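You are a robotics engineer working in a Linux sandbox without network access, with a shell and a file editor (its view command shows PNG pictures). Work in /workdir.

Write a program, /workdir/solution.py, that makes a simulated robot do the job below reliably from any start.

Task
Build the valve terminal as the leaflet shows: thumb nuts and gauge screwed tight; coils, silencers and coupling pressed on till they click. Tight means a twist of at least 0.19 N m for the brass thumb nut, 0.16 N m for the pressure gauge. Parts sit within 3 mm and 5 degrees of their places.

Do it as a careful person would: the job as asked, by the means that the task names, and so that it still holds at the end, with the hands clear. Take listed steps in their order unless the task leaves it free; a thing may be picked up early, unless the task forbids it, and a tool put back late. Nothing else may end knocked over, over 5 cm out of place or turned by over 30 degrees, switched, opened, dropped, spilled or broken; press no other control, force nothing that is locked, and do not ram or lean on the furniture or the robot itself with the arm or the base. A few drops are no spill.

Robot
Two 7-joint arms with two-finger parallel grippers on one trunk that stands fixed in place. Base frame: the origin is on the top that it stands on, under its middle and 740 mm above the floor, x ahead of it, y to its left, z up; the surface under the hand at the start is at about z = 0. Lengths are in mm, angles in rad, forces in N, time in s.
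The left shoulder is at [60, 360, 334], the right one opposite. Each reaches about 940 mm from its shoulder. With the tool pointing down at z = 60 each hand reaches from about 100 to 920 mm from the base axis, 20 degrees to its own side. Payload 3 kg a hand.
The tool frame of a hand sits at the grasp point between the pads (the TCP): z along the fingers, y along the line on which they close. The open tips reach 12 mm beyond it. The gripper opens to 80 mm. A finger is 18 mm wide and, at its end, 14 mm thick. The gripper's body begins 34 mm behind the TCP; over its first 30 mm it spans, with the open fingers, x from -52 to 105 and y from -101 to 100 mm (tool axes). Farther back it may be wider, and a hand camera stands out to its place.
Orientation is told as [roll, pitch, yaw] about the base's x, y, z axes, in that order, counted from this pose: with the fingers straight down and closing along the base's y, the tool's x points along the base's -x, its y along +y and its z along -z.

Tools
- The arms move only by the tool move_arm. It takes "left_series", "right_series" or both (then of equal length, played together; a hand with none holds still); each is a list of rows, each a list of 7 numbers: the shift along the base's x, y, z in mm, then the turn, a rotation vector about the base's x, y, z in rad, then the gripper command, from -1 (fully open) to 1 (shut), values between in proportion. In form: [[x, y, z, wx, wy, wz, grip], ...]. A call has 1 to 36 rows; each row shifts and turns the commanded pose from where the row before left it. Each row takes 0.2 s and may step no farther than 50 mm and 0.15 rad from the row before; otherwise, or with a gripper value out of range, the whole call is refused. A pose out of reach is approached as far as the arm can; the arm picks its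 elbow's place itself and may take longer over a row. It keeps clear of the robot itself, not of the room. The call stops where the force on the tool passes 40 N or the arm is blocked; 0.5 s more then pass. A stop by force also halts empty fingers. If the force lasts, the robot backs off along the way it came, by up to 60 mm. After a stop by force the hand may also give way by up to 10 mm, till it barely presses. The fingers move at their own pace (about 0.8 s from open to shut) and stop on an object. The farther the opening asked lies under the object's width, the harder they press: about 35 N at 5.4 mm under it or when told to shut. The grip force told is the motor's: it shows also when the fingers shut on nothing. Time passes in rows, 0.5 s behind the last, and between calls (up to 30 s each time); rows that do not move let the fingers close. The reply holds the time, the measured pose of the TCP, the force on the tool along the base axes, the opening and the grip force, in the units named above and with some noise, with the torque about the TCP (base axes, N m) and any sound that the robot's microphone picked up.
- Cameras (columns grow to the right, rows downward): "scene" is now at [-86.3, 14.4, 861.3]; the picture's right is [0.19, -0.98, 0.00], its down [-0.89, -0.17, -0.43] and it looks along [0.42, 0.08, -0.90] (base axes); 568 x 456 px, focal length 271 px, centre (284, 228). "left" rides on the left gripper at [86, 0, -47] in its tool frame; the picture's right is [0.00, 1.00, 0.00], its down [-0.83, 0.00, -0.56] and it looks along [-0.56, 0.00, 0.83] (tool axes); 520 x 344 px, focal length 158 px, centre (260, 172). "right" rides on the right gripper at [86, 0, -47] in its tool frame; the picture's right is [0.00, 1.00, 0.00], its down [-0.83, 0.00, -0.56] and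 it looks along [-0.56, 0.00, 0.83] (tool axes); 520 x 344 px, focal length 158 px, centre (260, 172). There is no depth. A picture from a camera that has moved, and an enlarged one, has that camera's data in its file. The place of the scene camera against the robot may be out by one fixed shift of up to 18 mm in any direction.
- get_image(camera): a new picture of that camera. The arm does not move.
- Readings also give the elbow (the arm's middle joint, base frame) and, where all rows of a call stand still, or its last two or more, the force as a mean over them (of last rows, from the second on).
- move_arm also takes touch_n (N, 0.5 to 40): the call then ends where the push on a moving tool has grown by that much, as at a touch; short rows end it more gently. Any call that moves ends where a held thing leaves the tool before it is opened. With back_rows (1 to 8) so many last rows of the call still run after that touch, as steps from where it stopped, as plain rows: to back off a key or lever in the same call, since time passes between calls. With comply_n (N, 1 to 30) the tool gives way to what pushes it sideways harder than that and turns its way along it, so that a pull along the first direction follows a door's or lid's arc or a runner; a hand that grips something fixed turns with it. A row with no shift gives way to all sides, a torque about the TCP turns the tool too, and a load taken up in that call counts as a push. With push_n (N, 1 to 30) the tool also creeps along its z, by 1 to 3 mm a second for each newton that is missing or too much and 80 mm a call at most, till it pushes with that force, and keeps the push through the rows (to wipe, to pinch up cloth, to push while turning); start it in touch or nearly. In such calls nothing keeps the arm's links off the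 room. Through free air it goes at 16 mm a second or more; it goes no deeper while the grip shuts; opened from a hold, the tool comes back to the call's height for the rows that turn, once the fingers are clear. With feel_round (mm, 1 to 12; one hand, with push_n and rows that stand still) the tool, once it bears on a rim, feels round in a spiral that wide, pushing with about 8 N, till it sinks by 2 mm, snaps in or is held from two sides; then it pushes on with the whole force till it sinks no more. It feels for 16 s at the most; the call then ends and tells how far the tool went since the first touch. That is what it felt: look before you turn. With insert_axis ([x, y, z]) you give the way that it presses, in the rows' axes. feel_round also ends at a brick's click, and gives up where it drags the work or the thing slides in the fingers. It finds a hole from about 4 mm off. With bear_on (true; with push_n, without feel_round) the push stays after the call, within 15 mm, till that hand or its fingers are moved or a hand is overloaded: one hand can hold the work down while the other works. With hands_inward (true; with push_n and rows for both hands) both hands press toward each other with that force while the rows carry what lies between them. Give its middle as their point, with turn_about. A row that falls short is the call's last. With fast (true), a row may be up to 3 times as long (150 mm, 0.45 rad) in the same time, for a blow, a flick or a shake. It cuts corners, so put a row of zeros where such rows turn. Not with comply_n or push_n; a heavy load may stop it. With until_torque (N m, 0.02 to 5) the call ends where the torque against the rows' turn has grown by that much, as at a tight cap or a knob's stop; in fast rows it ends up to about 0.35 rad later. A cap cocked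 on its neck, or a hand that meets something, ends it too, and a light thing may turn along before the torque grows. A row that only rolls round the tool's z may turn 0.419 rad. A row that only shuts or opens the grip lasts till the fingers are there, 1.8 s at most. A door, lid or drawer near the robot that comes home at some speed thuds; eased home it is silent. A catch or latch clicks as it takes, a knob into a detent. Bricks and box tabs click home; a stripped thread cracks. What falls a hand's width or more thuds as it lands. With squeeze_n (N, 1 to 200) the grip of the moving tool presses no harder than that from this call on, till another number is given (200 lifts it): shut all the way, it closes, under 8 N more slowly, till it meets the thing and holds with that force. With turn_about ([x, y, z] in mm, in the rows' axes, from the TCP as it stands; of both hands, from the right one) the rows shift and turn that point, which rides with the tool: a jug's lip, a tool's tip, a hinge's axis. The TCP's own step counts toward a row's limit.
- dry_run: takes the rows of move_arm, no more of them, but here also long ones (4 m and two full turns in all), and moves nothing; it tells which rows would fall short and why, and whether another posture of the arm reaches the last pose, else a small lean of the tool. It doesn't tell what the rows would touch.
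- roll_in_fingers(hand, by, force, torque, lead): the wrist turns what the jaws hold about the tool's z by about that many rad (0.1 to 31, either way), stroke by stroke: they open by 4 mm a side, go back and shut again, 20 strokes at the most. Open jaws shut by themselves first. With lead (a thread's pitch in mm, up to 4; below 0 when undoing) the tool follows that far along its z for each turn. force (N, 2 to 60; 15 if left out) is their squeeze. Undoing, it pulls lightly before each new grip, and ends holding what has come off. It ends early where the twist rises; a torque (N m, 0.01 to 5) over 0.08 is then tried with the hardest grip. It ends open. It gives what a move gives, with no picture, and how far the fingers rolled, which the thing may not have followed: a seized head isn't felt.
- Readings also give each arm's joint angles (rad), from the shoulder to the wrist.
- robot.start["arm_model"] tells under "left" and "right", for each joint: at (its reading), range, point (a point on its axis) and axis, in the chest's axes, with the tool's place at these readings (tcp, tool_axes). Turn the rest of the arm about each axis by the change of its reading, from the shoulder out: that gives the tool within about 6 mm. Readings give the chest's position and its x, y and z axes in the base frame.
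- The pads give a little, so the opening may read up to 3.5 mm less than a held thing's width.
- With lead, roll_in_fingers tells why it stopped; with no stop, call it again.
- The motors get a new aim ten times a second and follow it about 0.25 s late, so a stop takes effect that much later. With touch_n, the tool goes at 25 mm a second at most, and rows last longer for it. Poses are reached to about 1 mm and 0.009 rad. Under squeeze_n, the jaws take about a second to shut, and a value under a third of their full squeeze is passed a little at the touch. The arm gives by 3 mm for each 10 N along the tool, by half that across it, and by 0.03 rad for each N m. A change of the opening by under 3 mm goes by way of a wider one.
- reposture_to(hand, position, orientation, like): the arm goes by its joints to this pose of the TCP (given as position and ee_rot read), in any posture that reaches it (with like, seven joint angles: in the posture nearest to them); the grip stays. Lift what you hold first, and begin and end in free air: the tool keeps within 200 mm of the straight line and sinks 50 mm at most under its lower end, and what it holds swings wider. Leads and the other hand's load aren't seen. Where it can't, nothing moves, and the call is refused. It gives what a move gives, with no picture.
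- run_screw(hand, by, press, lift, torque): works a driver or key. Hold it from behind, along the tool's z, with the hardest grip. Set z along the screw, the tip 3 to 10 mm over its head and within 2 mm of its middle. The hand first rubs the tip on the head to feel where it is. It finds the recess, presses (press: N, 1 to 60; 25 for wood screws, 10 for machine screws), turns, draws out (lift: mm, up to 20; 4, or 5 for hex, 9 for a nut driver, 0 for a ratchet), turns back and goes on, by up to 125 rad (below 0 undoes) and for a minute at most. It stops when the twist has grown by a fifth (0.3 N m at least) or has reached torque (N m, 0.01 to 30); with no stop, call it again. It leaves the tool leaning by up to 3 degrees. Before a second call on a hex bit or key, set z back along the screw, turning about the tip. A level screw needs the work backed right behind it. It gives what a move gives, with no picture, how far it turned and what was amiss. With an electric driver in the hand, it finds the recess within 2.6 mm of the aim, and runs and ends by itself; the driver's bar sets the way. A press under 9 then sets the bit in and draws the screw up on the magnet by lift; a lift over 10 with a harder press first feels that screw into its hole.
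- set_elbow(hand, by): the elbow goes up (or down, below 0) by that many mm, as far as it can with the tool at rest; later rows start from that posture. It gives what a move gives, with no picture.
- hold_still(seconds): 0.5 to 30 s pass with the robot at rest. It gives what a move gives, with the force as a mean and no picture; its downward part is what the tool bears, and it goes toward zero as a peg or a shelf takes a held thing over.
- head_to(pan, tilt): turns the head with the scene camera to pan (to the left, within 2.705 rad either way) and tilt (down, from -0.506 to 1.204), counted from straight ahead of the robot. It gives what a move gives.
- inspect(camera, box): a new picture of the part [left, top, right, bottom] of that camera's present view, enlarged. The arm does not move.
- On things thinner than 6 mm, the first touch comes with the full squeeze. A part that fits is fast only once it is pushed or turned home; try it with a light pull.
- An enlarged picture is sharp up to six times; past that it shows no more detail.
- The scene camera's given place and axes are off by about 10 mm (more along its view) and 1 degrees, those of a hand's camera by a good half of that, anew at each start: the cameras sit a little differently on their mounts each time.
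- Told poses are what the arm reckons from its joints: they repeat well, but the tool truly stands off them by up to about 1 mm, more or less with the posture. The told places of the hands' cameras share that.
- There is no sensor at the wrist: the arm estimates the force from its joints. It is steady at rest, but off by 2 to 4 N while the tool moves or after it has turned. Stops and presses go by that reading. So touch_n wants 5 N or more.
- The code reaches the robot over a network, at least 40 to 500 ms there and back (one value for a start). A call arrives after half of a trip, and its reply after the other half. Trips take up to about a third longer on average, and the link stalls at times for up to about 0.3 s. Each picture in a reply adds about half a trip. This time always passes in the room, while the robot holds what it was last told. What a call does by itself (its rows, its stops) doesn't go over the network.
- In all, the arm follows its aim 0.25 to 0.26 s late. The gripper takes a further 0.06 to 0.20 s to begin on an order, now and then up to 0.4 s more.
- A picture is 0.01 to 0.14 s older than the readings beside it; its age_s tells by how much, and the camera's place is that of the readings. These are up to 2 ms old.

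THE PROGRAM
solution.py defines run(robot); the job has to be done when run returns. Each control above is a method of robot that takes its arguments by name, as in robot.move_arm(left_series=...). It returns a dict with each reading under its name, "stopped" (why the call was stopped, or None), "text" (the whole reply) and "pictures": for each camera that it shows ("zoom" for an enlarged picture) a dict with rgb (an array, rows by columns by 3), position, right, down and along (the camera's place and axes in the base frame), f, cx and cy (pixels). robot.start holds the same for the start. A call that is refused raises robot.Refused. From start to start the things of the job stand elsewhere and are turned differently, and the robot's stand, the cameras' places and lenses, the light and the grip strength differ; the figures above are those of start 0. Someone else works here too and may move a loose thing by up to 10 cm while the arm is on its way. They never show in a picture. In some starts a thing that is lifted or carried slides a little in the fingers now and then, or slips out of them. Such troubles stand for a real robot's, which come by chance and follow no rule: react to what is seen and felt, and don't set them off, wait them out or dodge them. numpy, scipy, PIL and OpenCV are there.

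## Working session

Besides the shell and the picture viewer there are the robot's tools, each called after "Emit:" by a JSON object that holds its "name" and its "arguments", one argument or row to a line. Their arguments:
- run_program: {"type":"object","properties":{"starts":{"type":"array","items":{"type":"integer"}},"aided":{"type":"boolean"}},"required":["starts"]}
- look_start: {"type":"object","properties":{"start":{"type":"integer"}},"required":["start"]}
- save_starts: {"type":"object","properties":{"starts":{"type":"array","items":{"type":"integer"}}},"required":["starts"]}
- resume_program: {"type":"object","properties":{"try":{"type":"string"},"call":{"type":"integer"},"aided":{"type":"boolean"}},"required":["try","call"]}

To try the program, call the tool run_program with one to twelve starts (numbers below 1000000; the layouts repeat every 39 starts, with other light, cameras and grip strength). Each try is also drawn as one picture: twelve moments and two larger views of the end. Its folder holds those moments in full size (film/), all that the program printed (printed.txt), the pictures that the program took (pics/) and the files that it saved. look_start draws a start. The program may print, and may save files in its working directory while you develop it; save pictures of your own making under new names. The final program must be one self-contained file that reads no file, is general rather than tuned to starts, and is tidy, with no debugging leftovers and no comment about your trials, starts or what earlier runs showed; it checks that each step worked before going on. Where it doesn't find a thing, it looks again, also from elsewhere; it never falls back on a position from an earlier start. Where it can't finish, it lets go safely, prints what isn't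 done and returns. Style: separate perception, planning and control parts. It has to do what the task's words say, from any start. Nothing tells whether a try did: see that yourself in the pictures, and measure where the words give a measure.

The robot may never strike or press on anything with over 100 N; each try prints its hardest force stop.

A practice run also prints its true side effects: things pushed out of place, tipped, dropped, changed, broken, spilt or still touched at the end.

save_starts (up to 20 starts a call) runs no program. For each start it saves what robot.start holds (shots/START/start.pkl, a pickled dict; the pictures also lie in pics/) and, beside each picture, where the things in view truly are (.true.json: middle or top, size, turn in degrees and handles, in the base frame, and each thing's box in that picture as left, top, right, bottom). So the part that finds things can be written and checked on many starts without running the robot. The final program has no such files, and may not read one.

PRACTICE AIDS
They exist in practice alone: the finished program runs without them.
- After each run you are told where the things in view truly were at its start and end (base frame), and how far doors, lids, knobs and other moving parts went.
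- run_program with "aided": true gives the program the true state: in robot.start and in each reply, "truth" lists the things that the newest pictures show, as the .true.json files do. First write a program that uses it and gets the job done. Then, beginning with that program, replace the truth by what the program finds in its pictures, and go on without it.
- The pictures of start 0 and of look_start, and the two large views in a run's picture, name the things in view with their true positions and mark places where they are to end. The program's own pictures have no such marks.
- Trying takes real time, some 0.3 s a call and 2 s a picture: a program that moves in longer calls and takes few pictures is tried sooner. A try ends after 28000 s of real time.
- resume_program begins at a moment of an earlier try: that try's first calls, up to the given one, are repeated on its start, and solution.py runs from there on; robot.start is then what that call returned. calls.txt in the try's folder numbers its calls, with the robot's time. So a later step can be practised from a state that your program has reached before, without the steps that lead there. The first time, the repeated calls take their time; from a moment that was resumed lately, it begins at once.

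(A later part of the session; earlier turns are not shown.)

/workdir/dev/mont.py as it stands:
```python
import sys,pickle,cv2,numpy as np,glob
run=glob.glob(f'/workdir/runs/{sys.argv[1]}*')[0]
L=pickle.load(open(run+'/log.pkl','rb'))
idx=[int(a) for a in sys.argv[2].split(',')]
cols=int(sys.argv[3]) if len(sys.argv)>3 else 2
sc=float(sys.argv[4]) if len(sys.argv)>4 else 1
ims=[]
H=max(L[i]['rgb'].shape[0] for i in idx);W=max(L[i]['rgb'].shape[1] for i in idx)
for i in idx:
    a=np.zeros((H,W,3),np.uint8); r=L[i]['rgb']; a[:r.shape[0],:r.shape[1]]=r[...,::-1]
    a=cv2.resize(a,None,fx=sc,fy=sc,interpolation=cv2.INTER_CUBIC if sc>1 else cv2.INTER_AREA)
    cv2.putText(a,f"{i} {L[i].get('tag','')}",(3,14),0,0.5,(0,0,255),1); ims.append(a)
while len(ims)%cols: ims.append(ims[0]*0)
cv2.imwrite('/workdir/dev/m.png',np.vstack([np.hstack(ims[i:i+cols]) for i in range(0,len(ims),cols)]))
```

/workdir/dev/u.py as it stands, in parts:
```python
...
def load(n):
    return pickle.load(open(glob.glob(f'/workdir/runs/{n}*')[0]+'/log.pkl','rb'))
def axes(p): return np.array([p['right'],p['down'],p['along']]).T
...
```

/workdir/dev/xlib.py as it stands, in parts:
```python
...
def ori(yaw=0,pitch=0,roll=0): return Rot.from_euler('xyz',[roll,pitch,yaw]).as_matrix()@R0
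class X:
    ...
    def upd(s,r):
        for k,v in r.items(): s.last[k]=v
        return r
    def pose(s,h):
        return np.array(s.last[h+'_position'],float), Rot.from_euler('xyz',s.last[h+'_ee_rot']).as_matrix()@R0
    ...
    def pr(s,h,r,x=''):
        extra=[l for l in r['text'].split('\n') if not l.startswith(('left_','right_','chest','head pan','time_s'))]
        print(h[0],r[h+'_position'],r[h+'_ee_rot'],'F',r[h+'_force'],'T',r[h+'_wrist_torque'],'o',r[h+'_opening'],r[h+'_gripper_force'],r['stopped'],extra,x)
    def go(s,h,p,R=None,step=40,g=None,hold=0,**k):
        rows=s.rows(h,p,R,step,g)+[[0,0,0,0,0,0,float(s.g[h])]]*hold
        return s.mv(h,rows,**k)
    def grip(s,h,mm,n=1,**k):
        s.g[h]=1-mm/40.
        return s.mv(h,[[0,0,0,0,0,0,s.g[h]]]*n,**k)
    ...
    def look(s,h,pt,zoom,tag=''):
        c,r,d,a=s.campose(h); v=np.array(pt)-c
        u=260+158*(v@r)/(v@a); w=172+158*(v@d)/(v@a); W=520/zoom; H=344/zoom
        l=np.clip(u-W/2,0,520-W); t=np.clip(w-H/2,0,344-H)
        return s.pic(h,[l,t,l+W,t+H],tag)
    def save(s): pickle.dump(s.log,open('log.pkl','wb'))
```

View /workdir/dev/m.png

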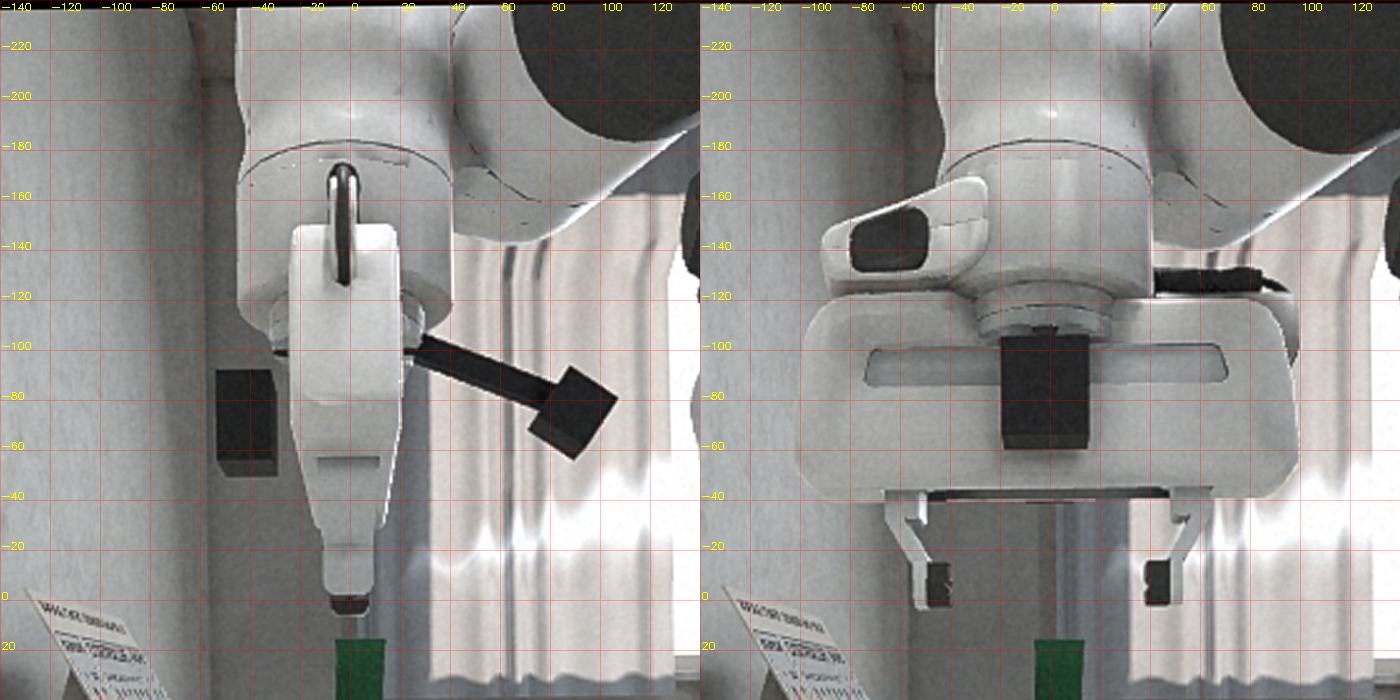

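Emit:
{"name": "run_program", "arguments": {
  "starts": [1,8,11],
  "aided": true
}}

```text
start 1: the program ran to its end; ended at 52 s after 44 calls; force stops 0; side effects: none; picture: runs/005_start1/film.png
truly, at the start (base frame, mm): seal plate middle [287.0, 193.0, 12.0], turned -85.0 degrees; solenoid valve middle [234.0, 100.0, 26.0], turned -147.0 degrees; seal plate middle [280.0, 254.0, 12.0], turned -90.0 degrees; solenoid valve middle [410.0, 174.0, 26.0], turned 129.0 degrees; seal plate middle [277.0, 309.0, 12.0], turned -87.0 degrees; blanking block middle [510.0, 205.0, 14.0], turned 27.0 degrees; seal plate middle [280.0, 366.0, 12.0], turned -90.0 degrees; solenoid valve middle [412.0, 294.0, 26.0], turned -149.0 degrees; clamp bar middle [341.0, -162.0, 4.0], turned 180.0 degrees; brass thumb nut middle [160.0, -222.0, 8.0], turned -6.0 degrees; brass thumb nut middle [423.0, -230.0, 8.0], turned -15.0 degrees; valve coil middle [449.0, 53.0, 14.0], turned -123.0 degrees; valve coil middle [487.0, -61.0, 14.0], turned -156.0 degrees; valve coil middle [406.0, 372.0, 14.0], turned 97.0 degrees; pressure gauge middle [382.0, -290.0, 17.0], turned 161.0 degrees; silencer middle [480.0, -123.0, 23.0], turned -117.0 degrees
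truly, at the end (base frame, mm): seal plate middle [287.0, 193.0, 12.0], turned -85.0 degrees; seal plate middle [280.0, 254.0, 12.0], turned -90.0 degrees; solenoid valve middle [410.0, 174.0, 26.0], turned 129.0 degrees; seal plate middle [277.0, 309.0, 12.0], turned -87.0 degrees; blanking block middle [510.0, 205.0, 14.0], turned 27.0 degrees; seal plate middle [280.0, 366.0, 12.0], turned -90.0 degrees; solenoid valve middle [412.0, 294.0, 26.0], turned -149.0 degrees; clamp bar middle [341.0, -162.0, 4.0], turned 180.0 degrees; brass thumb nut middle [160.0, -222.0, 8.0], turned -6.0 degrees; brass thumb nut middle [423.0, -230.0, 8.0], turned -15.0 degrees; valve coil middle [449.0, 53.0, 14.0], turned -123.0 degrees; valve coil middle [487.0, -61.0, 14.0], turned -156.0 degrees; valve coil middle [406.0, 372.0, 14.0], turned 97.0 degrees; pressure gauge middle [382.0, -290.0, 17.0], turned 161.0 degrees; silencer middle [480.0, -123.0, 23.0], turned -117.0 degrees; silencer middle [301.0, -274.0, 23.0], turned 50.0 degrees
ght joints allow a turn about the tool's z of: [2.793, -2.967]"] n=8 real=1.5 sim=2.4
pic 11 right nut 1.0
{'name': 'clamp bar', 'centre': [341.0, -162.0, 4.0], 'size': [240.0, 16.0, 8.0], 'yaw': 180.0, 'tilt': 0, 'foot_top_z': [0.0, 8.0]}
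r [332.8, -167.6, 84.9] [0.0, -0.003, 0.611] F [-0.2, -1.3, 2.1] T [0.34, -0.19, 0.23] o 80.1 0.1 None ["right joints allow a turn about the tool's z of: [1.92, -3.665]"] n=6 real=1.4 sim=1.9
pic 12 right bar 0.9
r [343.5, -122.2, 110.3] [0.002, -0.002, 1.517] F [1.8, -2.6, 5.4] T [0.58, 0.0, 0.25] o 80.1 0.1 None ["right joints allow a turn about the tool's z of: [2.793, -2.793]"] n=8 real=1.7 sim=2.4
pic 13 right bar 0.8
{'name': 'pressure gauge', 'centre': [382.0, -290.0, 17.0], 'size': [36.0, 36.0, 33.0], 'yaw': 161.0, 'tilt': 0, 'foot_top_z': [0.0, 33.0]}
r [371.9, -291.5, 85.0] [-0.002, 0.004, 0.213] F [-0.4, 0.8, 1.8] T [0.03, -0.07, -0.04] o 80.1 0.1 None ["right joints allow a turn about the tool's z of: [2.094, -3.665]"] n=12 real=2.5 sim=3.1
pic 14 right gauge 1.1
r [400.6, -254.3, 110.5] [0.002, 0.0, 1.115] F [1.4, -2.6, 3.5] T [0.47, 0.11, 0.3] o 80.1 0.1 None ["right joints allow a turn about the tool's z of: [2.967, -2.793]"] n=8 real=1.8 sim=2.4
pic 15 right gauge 0.8
{'name': 'silencer', 'centre': [480.0, -123.0, 23.0], 'size': [18.0, 18.0, 45.0], 'yaw': -117.0, 'tilt': 0, 'foot_top_z': [0.0, 45.0]}
r [470.8, -127.6, 84.7] [-0.009, -0.003, 0.517] F [0.3, -0.3, 3.0] T [0.11, 0.07, 0.05] o 80.1 0.0 None ["right joints allow a turn about the tool's z of: [2.793, -4.363]"] n=6 real=1.7 sim=1.9
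pic 16 right silencer 0.8
r [486.6, -84.0, 109.7] [0.005, 0.005, 1.41] F [0.9, -2.1, 6.0] T [0.45, -0.15, 0.29] o 80.1 0.0 None ["right joints allow a turn about the tool's z of: [2.967, -3.491]"] n=8 real=1.7 sim=2.3
pic 17 right silencer 0.9
r [418.4, -399.5, 199.7] [-0.002, -0.007, 0.002] F [-0.5, 0.3, 0.7] T [-0.13, -0.14, -0.15] o 80.1 0.0 None ["right joints allow a turn about the tool's z of: [2.967, -4.363]"] n=11 real=2.2 sim=3.1
r [418.5, -399.4, 199.6] [-0.002, -0.007, 0.002] F [-0.4, 0.4, 0.7] T [-0.13, -0.11, -0.05] o 24.2 0.0 None ["right joints allow a turn about the tool's z of: [2.967, -4.363]"] n=1 real=0.7 sim=1.4
pic 18 right fingers 0.8
r [418.6, -399.4, 199.6] [-0.002, -0.007, 0.002] F [-0.3, 0.7, 0.8] T [-0.18, -0.11, -0.07] o 0.0 24.1 None ["right joints allow a turn about the tool's z of: [2.967, -4.363]"] n=1 real=1.0 sim=1.4
pic 19 right fingers 1.1
wall 1797985515.4268231 55.366071939468384

start 8: the program ran to its end; ended at 63 s after 44 calls; force stops 0; side effects: none; picture: runs/005_start8/film.png
truly, at the start (base frame, mm): seal plate middle [280.0, 98.0, 12.0], turned -90.0 degrees; solenoid valve middle [423.0, 330.0, 26.0], turned 132.0 degrees; seal plate middle [274.0, 159.0, 12.0], turned -92.0 degrees; solenoid valve middle [421.0, -80.0, 26.0], turned 52.0 degrees; seal plate middle [280.0, 208.0, 12.0], turned -94.0 degrees; blanking block middle [392.0, 256.0, 14.0], turned -79.0 degrees; seal plate middle [280.0, 266.0, 12.0], turned -90.0 degrees; solenoid valve middle [226.0, -60.0, 26.0], turned -18.0 degrees; clamp bar middle [471.0, -275.0, 4.0], turned -88.0 degrees; brass thumb nut middle [412.0, -172.0, 8.0], turned -70.0 degrees; brass thumb nut middle [215.0, -361.0, 8.0], turned 36.0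 degrees; valve coil middle [491.0, 198.0, 14.0], turned -96.0 degrees; valve coil middle [226.0, 9.0, 14.0], turned -19.0 degrees; valve coil middle [443.0, 71.0, 14.0], turned -126.0 degrees; pressure gauge middle [383.0, -499.0, 17.0], turned 37.0 degrees; silencer middle [143.0, -92.0, 23.0], turned 35.0 degrees
truly, at the end (base frame, mm): solenoid valve middle [421.0, -80.0, 26.0], turned 52.0 degrees; clamp bar middle [471.0, -275.0, 4.0], turned -88.0 degrees; brass thumb nut middle [412.0, -172.0, 8.0], turned -70.0 degrees; valve coil middle [491.0, 198.0, 14.0], turned -96.0 degrees; valve coil middle [443.0, 71.0, 14.0], turned -126.0 degrees; pressure gauge middle [383.0, -499.0, 17.0], turned 37.0 degrees; cylinder leaflet middle [644.0, 660.0, 133.0], turned -90.0 degrees; red lab plug middle [341.0, -790.0, 6.0], turned -90.0 degrees
 F [0.9, 0.6, 0.4] T [-0.07, 0.08, 0.07] o 80.1 0.0 None ["right joints allow a turn about the tool's z of: [2.793, -4.363]"] n=11 real=2.5 sim=3.3
pic 12 right bar 1.3
r [488.9, -239.5, 110.2] [0.002, -0.005, 1.11] F [-0.8, -1.3, 0.5] T [0.22, -0.12, 0.14] o 80.1 0.1 None ["right joints allow a turn about the tool's z of: [2.967, -2.967]"] n=8 real=2.0 sim=2.7
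pic 13 right bar 0.8
{'name': 'pressure gauge', 'centre': [383.0, -499.0, 17.0], 'size': [36.0, 36.0, 33.0], 'yaw': 37.0, 'tilt': 0, 'foot_top_z': [0.0, 33.0]}
r [373.8, -494.6, 84.6] [0.003, 0.003, -0.41] F [0.7, 0.3, -0.2] T [-0.11, 0.06, 0.04] o 80.1 0.0 None ["right joints allow a turn about the tool's z of: [2.094, -3.665]"] n=13 real=2.3 sim=3.7
pic 14 right gauge 1.0
r [417.7, -480.0, 110.1] [0.001, -0.002, 0.492] F [0.6, 0.3, 1.1] T [-0.12, 0.05, 0.16] o 80.1 0.1 None ["right joints allow a turn about the tool's z of: [2.793, -2.793]"] n=8 real=1.9 sim=2.7
pic 15 right gauge 0.7
{'name': 'silencer', 'centre': [143.0, -92.0, 23.0], 'size': [18.0, 18.0, 45.0], 'yaw': 35.0, 'tilt': 0, 'foot_top_z': [0.0, 45.0]}
r [317.2, -343.2, 101.0] [-0.005, -0.002, 0.775] F [0.6, -0.5, -0.7] T [0.05, -0.05, 0.11] o 80.1 0.1 None ["right hand out of reach, approached as far as the arm can: row 5 (row 5: the arm would meet the robot's body; short by 26.0 mm and 0.035 rad)", "right joints allow a turn about the tool's z of: [0.0, -1.92]"] n=13 real=3.3 sim=4.0
pic 16 right silencer 1.2
r [317.5, -342.8, 101.2] [-0.005, -0.002, 0.775] F [0.8, -0.7, -0.7] T [0.01, -0.04, 0.11] o 80.1 0.0 None ['right hand out of reach, approached as far as the arm can: row 1 (row 1: joint 4 at its end (1 is at the shoulder); short by 31.0 mm and 0.122 rad)', "right joints allow a turn about the tool's z of: [0.0, -1.92]"] n=12 real=1.0 sim=1.3
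pic 17 right silencer 0.7
r [420.3, -400.2, 200.9] [0.0, 0.003, -0.004] F [0.7, -0.9, 0.4] T [-0.01, 0.04, -0.05] o 80.1 0.0 None ["right joints allow a turn about the tool's z of: [3.142, -3.316]"] n=6 real=1.3 sim=2.3
r [420.0, -400.0, 200.5] [0.0, 0.003, -0.002] F [0.9, -0.5, 0.9] T [-0.02, 0.05, -0.02] o 24.2 0.0 None ["right joints allow a turn about the tool's z of: [3.142, -3.316]"] n=1 real=0.9 sim=1.5
pic 18 right fingers 0.9
r [420.0, -400.0, 200.4] [0.0, 0.003, -0.002] F [0.6, -0.5, 1.1] T [-0.01, 0.05, 0.0] o 0.0 15.1 None ["right joints allow a turn about the tool's z of: [3.142, -3.316]"] n=1 real=0.6 sim=1.5
pic 19 right fingers 0.6
wall 1797985522.8284383 62.23000240325928

start 11: the program ran to its end; ended at 75 s after 44 calls; force stops 0; side effects: none; picture: runs/005_start11/film.png
truly, at the start (base frame, mm): seal plate middle [272.0, 45.0, 12.0], turned -95.0 degrees; solenoid valve middle [167.0, 104.0, 26.0], turned 46.0 degrees; seal plate middle [276.0, 93.0, 12.0], turned -96.0 degrees; solenoid valve middle [471.0, 120.0, 26.0], turned 16.0 degrees; seal plate middle [283.0, 168.0, 12.0], turned -97.0 degrees; blanking block middle [357.0, 61.0, 14.0], turned 83.0 degrees; seal plate middle [275.0, 219.0, 12.0], turned -83.0 degrees; solenoid valve middle [233.0, -48.0, 26.0], turned 1.0 degrees; clamp bar middle [464.0, -211.0, 4.0], turned 59.0 degrees; brass thumb nut middle [243.0, -260.0, 8.0], turned -54.0 degrees; valve coil middle [459.0, -35.0, 14.0], turned 172.0 degrees; valve coil middle [354.0, 271.0, 14.0], turned -37.0 degrees; valve coil middle [420.0, 194.0, 14.0], turned 126.0 degrees; pressure gauge middle [441.0, -382.0, 17.0], turned -176.0 degrees; silencer middle [488.0, -354.0, 23.0], turned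 -78.0 degrees; valve leaflet middle [654.0, -141.0, 133.0], turned -88.0 degrees
truly, at the end (base frame, mm): seal plate middle [272.0, 45.0, 12.0], turned -95.0 degrees; solenoid valve middle [167.0, 104.0, 26.0], turned 46.0 degrees; solenoid valve middle [471.0, 120.0, 26.0], turned 16.0 degrees; blanking block middle [357.0, 61.0, 14.0], turned 83.0 degrees; solenoid valve middle [233.0, -48.0, 26.0], turned 1.0 degrees; clamp bar middle [464.0, -211.0, 4.0], turned 59.0 degrees; brass thumb nut middle [243.0, -260.0, 8.0], turned -54.0 degrees; valve coil middle [459.0, -35.0, 14.0], turned 172.0 degrees; valve coil middle [354.0, 271.0, 14.0], turned -37.0 degrees; valve coil middle [420.0, 194.0, 14.0], turned 126.0 degrees; pressure gauge middle [441.0, -382.0, 17.0], turned -176.0 degrees; silencer middle [488.0, -354.0, 23.0], turned -78.0 degrees; cylinder cap middle [430.0, 365.0, 7.0], turned -90.0 degrees; piston spring middle [430.0, 435.0, 6.0], turned -90.0 degrees; cylinder cap middle [355.0, 365.0, 7.0], turned -90.0 degrees; piston spring middle [355.0, 435.0, 6.0], turned -90.0 degrees
d 0.122 rad)", "right joints allow a turn about the tool's z of: [1.396, 0.0]"] n=10 real=1.2 sim=2.0
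pic 11 right nut 1.0
{'name': 'clamp bar', 'centre': [464.0, -211.0, 4.0], 'size': [240.0, 16.0, 8.0], 'yaw': 59.0, 'tilt': 0, 'foot_top_z': [0.0, 8.0]}
r [454.3, -214.2, 84.2] [-0.003, 0.0, 0.353] F [0.3, -1.1, -0.9] T [0.23, 0.0, -0.08] o 80.0 0.0 None ["right joints allow a turn about the tool's z of: [1.745, -4.538]"] n=6 real=2.0 sim=3.0
pic 12 right bar 1.5
r [476.6, -172.8, 110.0] [0.0, 0.0, 1.255] F [2.8, -1.5, -0.3] T [0.25, 0.42, 0.1] o 80.0 0.0 None ["right joints allow a turn about the tool's z of: [2.618, -3.665]"] n=8 real=2.5 sim=3.3
pic 13 right bar 1.1
{'name': 'pressure gauge', 'centre': [441.0, -382.0, 17.0], 'size': [36.0, 36.0, 33.0], 'yaw': -176.0, 'tilt': 0, 'foot_top_z': [0.0, 33.0]}
r [430.9, -382.6, 85.2] [0.0, -0.004, -0.058] F [0.6, 0.8, 0.3] T [-0.08, 0.14, -0.05] o 80.0 0.1 None ["right joints allow a turn about the tool's z of: [1.745, -4.538]"] n=12 real=1.9 sim=4.3
pic 14 right gauge 1.2
r [468.4, -352.5, 109.7] [0.0, -0.002, 0.841] F [-0.4, 0.4, -0.4] T [0.05, -0.05, -0.03] o 80.0 0.0 None ["right joints allow a turn about the tool's z of: [2.618, -3.665]"] n=8 real=1.4 sim=3.5
pic 15 right gauge 0.9
{'name': 'silencer', 'centre': [488.0, -354.0, 23.0], 'size': [18.0, 18.0, 45.0], 'yaw': -78.0, 'tilt': 0, 'foot_top_z': [0.0, 45.0]}
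r [477.4, -352.7, 85.4] [0.0, 0.003, 0.014] F [-0.8, -1.3, 2.4] T [0.15, -0.02, 0.05] o 80.0 0.0 None ["right joints allow a turn about the tool's z of: [1.92, -4.538]"] n=8 real=2.2 sim=3.3
pic 16 right silencer 1.4
r [512.8, -323.6, 109.5] [0.004, 0.005, 0.915] F [1.8, -1.5, -1.3] T [0.24, 0.25, -0.02] o 80.0 0.1 None ["right joints allow a turn about the tool's z of: [2.618, -3.665]"] n=8 real=1.6 sim=3.5
pic 17 right silencer 1.0
r [419.5, -399.3, 200.1] [-0.005, -0.002, -0.002] F [2.4, -0.5, 0.1] T [0.2, 0.27, 0.0] o 80.0 0.1 None ["right joints allow a turn about the tool's z of: [1.92, -4.363]"] n=8 real=1.6 sim=3.6
r [419.6, -399.2, 200.0] [-0.005, -0.003, -0.002] F [1.1, -1.0, 1.3] T [0.24, 0.15, 0.02] o 24.0 0.1 None ["right joints allow a turn about the tool's z of: [1.92, -4.363]"] n=1 real=1.3 sim=1.8
pic 18 right fingers 0.7
r [419.6, -399.2, 200.0] [-0.005, -0.003, -0.002] F [1.2, -0.7, 1.4] T [0.19, 0.17, 0.03] o 0.0 33.1 None ["right joints allow a turn about the tool's z of: [1.92, -4.363]"] n=1 real=1.0 sim=2.4
pic 19 right fingers 0.9
wall 1797985524.877788 65.83210611343384
```

```bash
cd /workdir; python3 dev/mont.py 005_start1/ 0,2,3,5,6,8,10,11,12,14,15,16 3
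```

```text
Traceback (most recent call last):
  File "/workdir/dev/mont.py", line 3, in <module>
    L=pickle.load(open(run+'/log.pkl','rb'))
                  ~~~~^^^^^^^^^^^^^^^^^^^^^
FileNotFoundError: [Errno 2] No such file or directory: '/workdir/runs/005_start1/film/log.pkl'
```

View /workdir/dev/m.png

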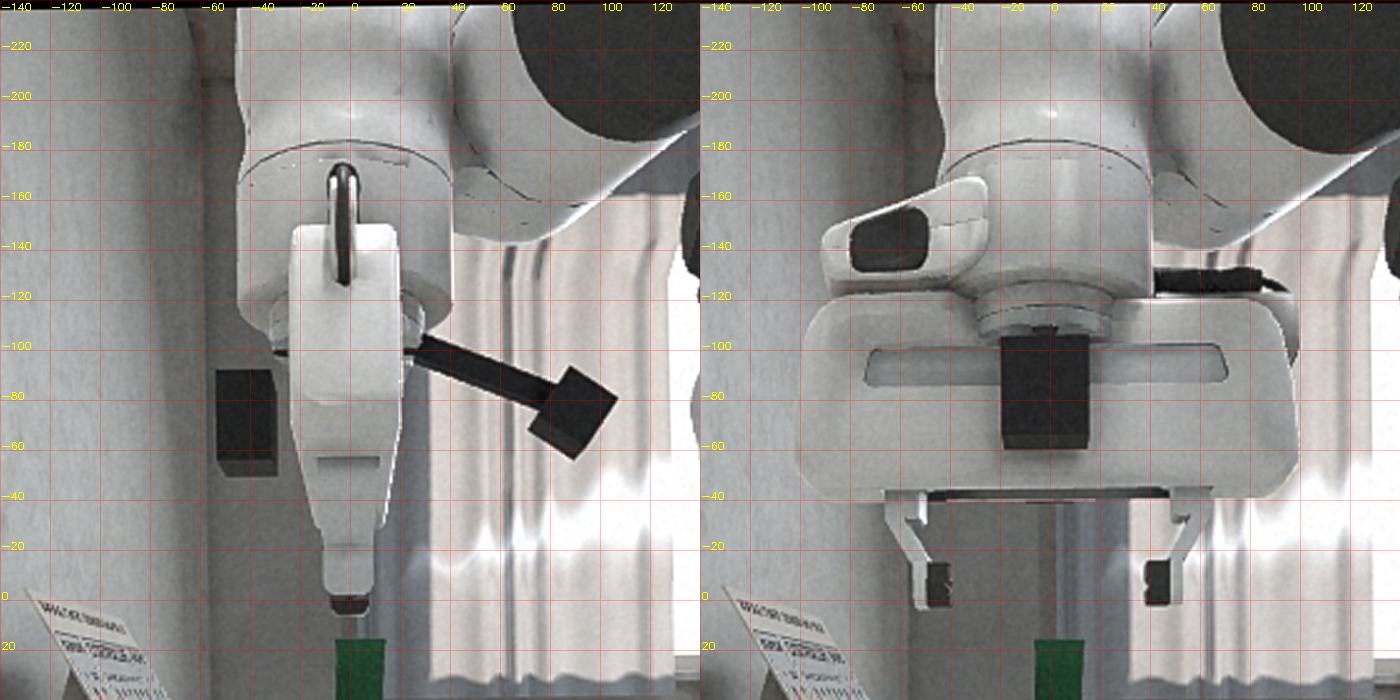

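```bash
cd /workdir; sed -i "s|run=glob.glob(f'/workdir/runs/{sys.argv\[1\]}\*')\[0\]|run=sorted(glob.glob(f'/workdir/runs/{sys.argv[1]}*'))[0]|" dev/mont.py; sed -i "s|glob.glob(f'/workdir/runs/{n}\*')\[0\]|sorted(glob.glob(f'/workdir/runs/{n}*'))[0]|" dev/u.py; python3 dev/mont.py 005_start1 0,2,3,5,6,8,10,11,12,14,15,16 3
```

```text
(no output)
```

View /workdir/dev/m.png

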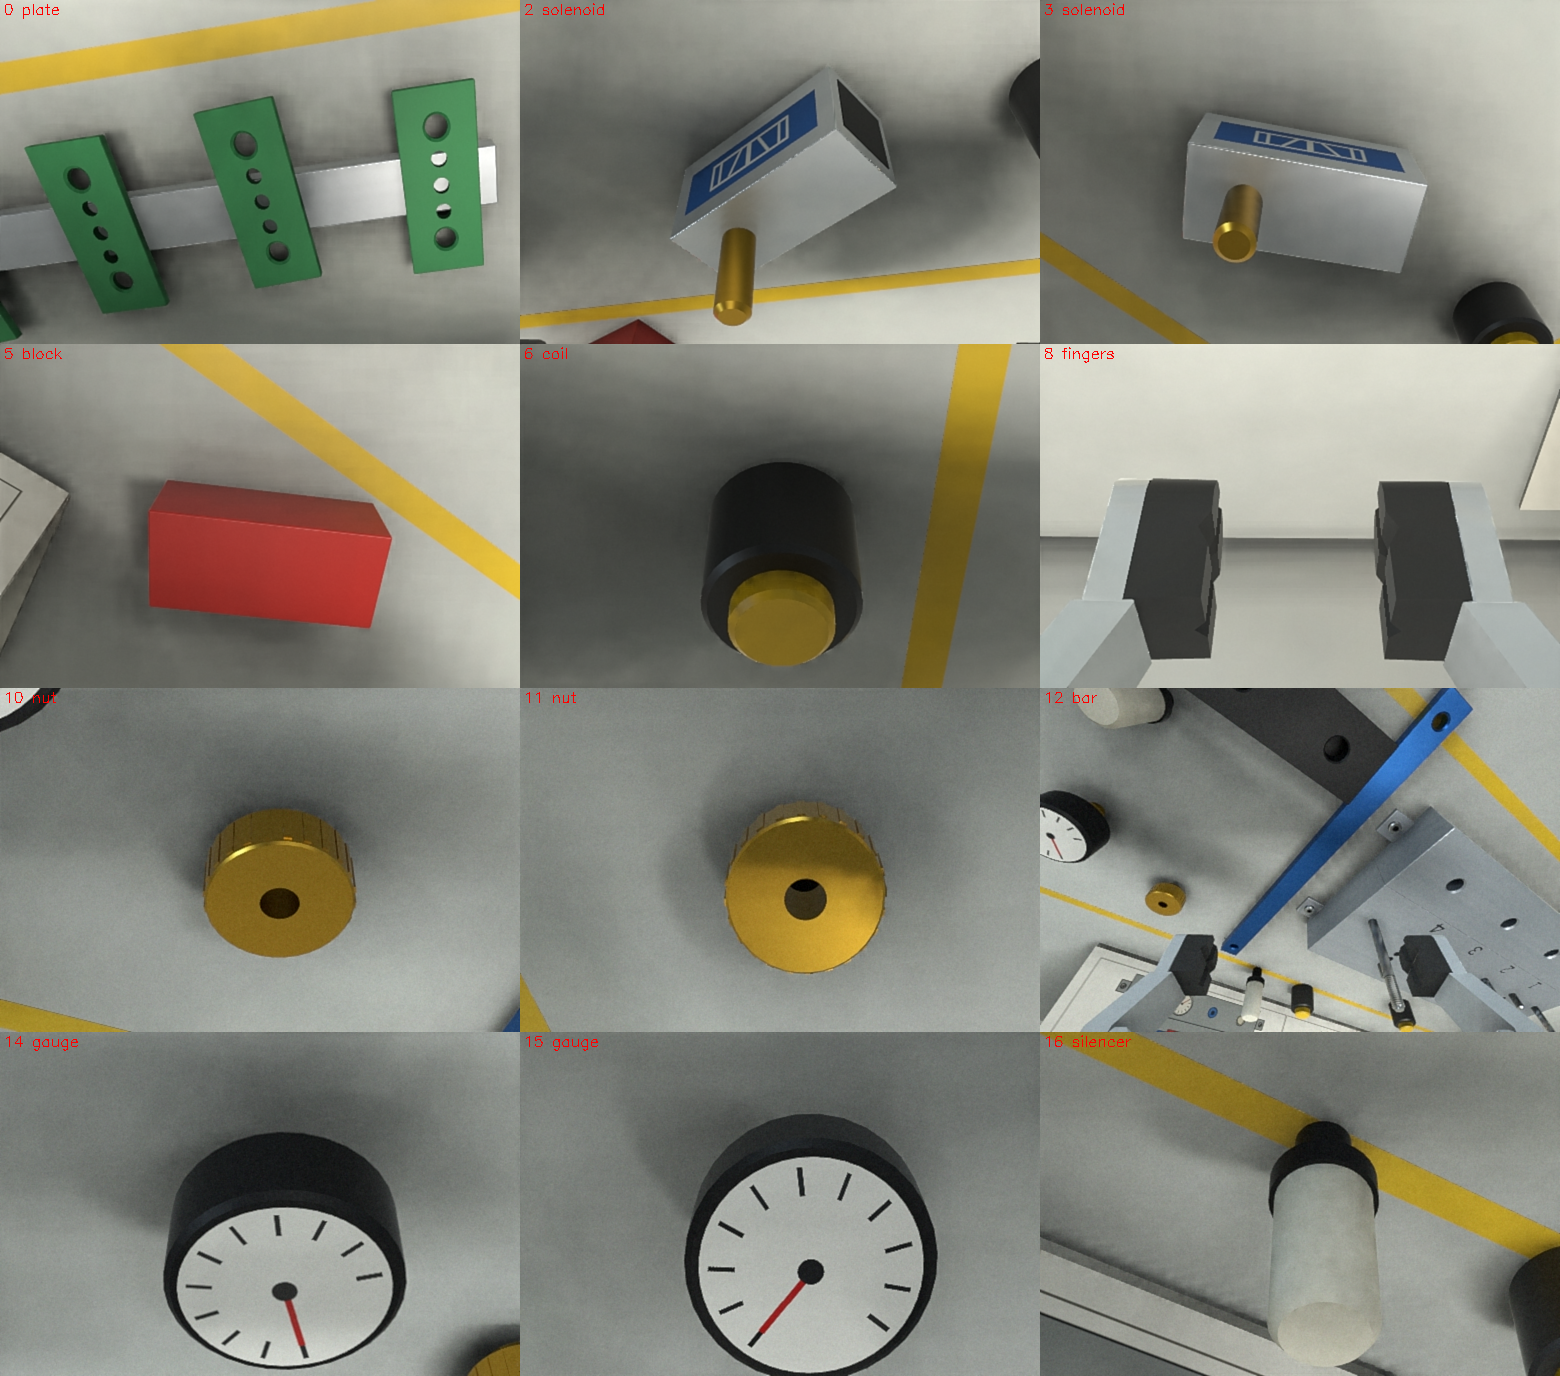

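```bash
cd /workdir
cat dev/xlib.py > solution.py; cat >> solution.py <<'E'
import sys
def run(robot):
    sys.stdout=open('out.txt','w')
    x=X(robot); B=np.array([355.3,-100,0]); h='right'
    def fine(h,p,R):
        x.go(h,p,R,hold=2); x.go(h,p,R,hold=1)
    def far(h,p,yaw):
        y0=x.last[h+'_ee_rot'][2]
        if abs(yaw-y0)>2.5: x.go(h,(np.array(p)+x.pose(h)[0])/2,ori((yaw+y0)/2))
        x.go(h,p,ori(yaw))
    def pick(h,xy,z,yaw,w,tag):
        print('== pick',tag)
        x.g[h]=1-(w+16)/40
        far(h,[*xy,130],yaw); fine(h,[*xy,z+30],ori(yaw)); x.go(h,[*xy,z],ori(yaw),step=15,hold=1)
        x.grip(h,0); x.go(h,[*xy,140],ori(yaw),step=25); x.look(h,x.pose(h)[0]-[0,0,10],3,tag)
    def place(h,xy,z,yaw,w,tag,above=16,rel=True,touch=8):
        print('== place',tag,z)
        xy=B[:2]+xy
        far(h,[*xy,140],yaw); fine(h,[*xy,z+above],ori(yaw)); x.look(h,x.pose(h)[0]-[0,0,20],3,tag)
        x.go(h,[*xy,z-3],ori(yaw),step=3,touch_n=touch)
        if rel: release(h,w,tag)
    def release(h,w,tag):
        p=x.pose(h)[0]
        x.grip(h,w+8); x.look(h,p-[0,0,15],3,tag+' set'); x.go(h,[*p[:2],140],None)
    def tr(n): print([ (t['centre'],t['yaw'],t['tilt'],t['foot_top_z']) for t in x.log[-1]['truth'] if n in t['name']])
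    rad=np.radians
    try:
        x.go('left',[450,500,260],ori(0))
        for (px,py,a),y in zip([(276,94,-94),(275,157,-86),(281,216,-80),(275,265,-93)],(66,22,-22,-66)):
            pick(h,(px,py),21,rad(a+180),56,'plate'); place(h,(0,y),39,rad(90),56,'plate'); tr('plate')
        for (px,py,a),y in zip([(249,331,75),(189,201,71),(413,206,177)],(66,22,-66)):
            g,t=(a+90,0) if a<100 else (a-180,90)
            w=24 if a<100 else 56
            pick(h,(px,py),24,rad(g),w,'valve'); place(h,(0,y),56,rad(t),w,'valve'); tr('solenoid')
        x.go(h,[420,-400,200],ori(0))
        pick('left',(497,328),24,rad(34-90),24,'block'); place('left',(0,-22),56,0,24,'block',above=32); tr('block')
        x.go('left',[450,500,260],ori(0))
        pick(h,(498,35),13,rad(83),16,'bar'); place(h,(-16,0),73,rad(90),16,'bar',above=24); tr('bar')
        pick(h,(378,-321),16,0,25,'nut'); place(h,(-16,-108),84,0,25,'nut',rel=False,touch=5)
        for k in range(2):
            t=time.time(); t0=x.last['time_s']; r=x.upd(robot.roll_in_fingers(hand=h,by=25,torque=0.25,lead=1.5)); x.pr(h,r,f"{time.time()-t} {r['time_s']-t0}")
            x.look(h,x.pose(h)[0]-[0,0,15],3,'rolled'); tr('nut')
        release(h,25,'nut')
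        pick(h,(485,-164),22,rad(90),25,'coil'); place(h,(14,-66),82,rad(90),25,'coil',above=28,rel=False,touch=25); release(h,25,'coil'); tr('coil')
        pick(h,(170,-98),36,rad(40),36,'gauge'); place(h,(-68,-30),54,0,36,'gauge',rel=False,touch=5)
        for k in range(2):
            t=time.time(); t0=x.last['time_s']; r=x.upd(robot.roll_in_fingers(hand=h,by=25,torque=0.22,lead=1.5)); x.pr(h,r,f"{time.time()-t} {r['time_s']-t0}")
            x.look(h,x.pose(h)[0]-[0,0,15],3,'rolled'); tr('gauge')
        release(h,36,'gauge')
        pick(h,(483,-215),38,0,18,'sil'); place(h,(-68,-90),54,0,18,'sil',rel=False,touch=25); release(h,18,'sil'); tr('silencer')
    finally: x.save(); sys.stdout.flush()
E
```

```text
(no output)
```

Emit:
{"name": "run_program", "arguments": {
  "starts": [3],
  "aided": true
}}

```text
start 3: the program ran to its end; ended at 410 s after 209 calls; force stops 3, the hardest at 46 N; side effects: none; picture: runs/006_start3/film.png
truly, at the start (base frame, mm): seal plate middle [276.0, 94.0, 12.0], turned -94.0 degrees; solenoid valve middle [249.0, 331.0, 26.0], turned 75.0 degrees; seal plate middle [275.0, 157.0, 12.0], turned -86.0 degrees; solenoid valve middle [189.0, 201.0, 26.0], turned 71.0 degrees; seal plate middle [281.0, 216.0, 12.0], turned -80.0 degrees; blanking block middle [497.0, 328.0, 14.0], turned 34.0 degrees; seal plate middle [275.0, 265.0, 12.0], turned -93.0 degrees; solenoid valve middle [413.0, 206.0, 26.0], turned 177.0 degrees; clamp bar middle [498.0, 35.0, 4.0], turned -97.0 degrees; brass thumb nut middle [444.0, -507.0, 8.0], turned -170.0 degrees; brass thumb nut middle [378.0, -321.0, 8.0], turned -84.0 degrees; valve coil middle [485.0, -164.0, 14.0], turned -63.0 degrees; valve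 coil middle [180.0, -35.0, 14.0], turned -132.0 degrees; valve coil middle [408.0, 96.0, 14.0], turned -10.0 degrees; pressure gauge middle [170.0, -98.0, 17.0], turned 105.0 degrees; silencer middle [483.0, -215.0, 23.0], turned 45.0 degrees
truly, at the end (base frame, mm): seal plate middle [355.0, -34.0, 30.0], turned -89.0 degrees; solenoid valve middle [355.0, -34.0, 58.0], turned -90.0 degrees; seal plate middle [355.0, -78.0, 30.0], turned -90.0 degrees; solenoid valve middle [355.0, -78.0, 58.0], turned -90.0 degrees; seal plate middle [355.0, -122.0, 30.0], turned -90.0 degrees; blanking block middle [355.0, -122.0, 46.0], turned 90.0 degrees; seal plate middle [355.0, -166.0, 30.0], turned -90.0 degrees; solenoid valve middle [355.0, -166.0, 58.0], turned -90.0 degrees; clamp bar middle [339.0, -100.0, 64.0], turned -90.0 degrees; brass thumb nut middle [444.0, -507.0, 8.0], turned -170.0 degrees; brass thumb nut middle [339.0, -208.0, 79.0], turned 175.0 degrees; valve coil middle [369.0, -166.0, 74.0], turned -64.0 degrees; valve coil middle [180.0, -35.0, 14.0], turned -132.0 degrees; valve coil middle [408.0, 96.0, 14.0], turned -10.0 degrees; pressure gauge middle [170.0, -98.0, 17.0], turned 105.0 degrees; silencer middle [287.0, -190.0, 40.0], turned 47.0 degrees
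```

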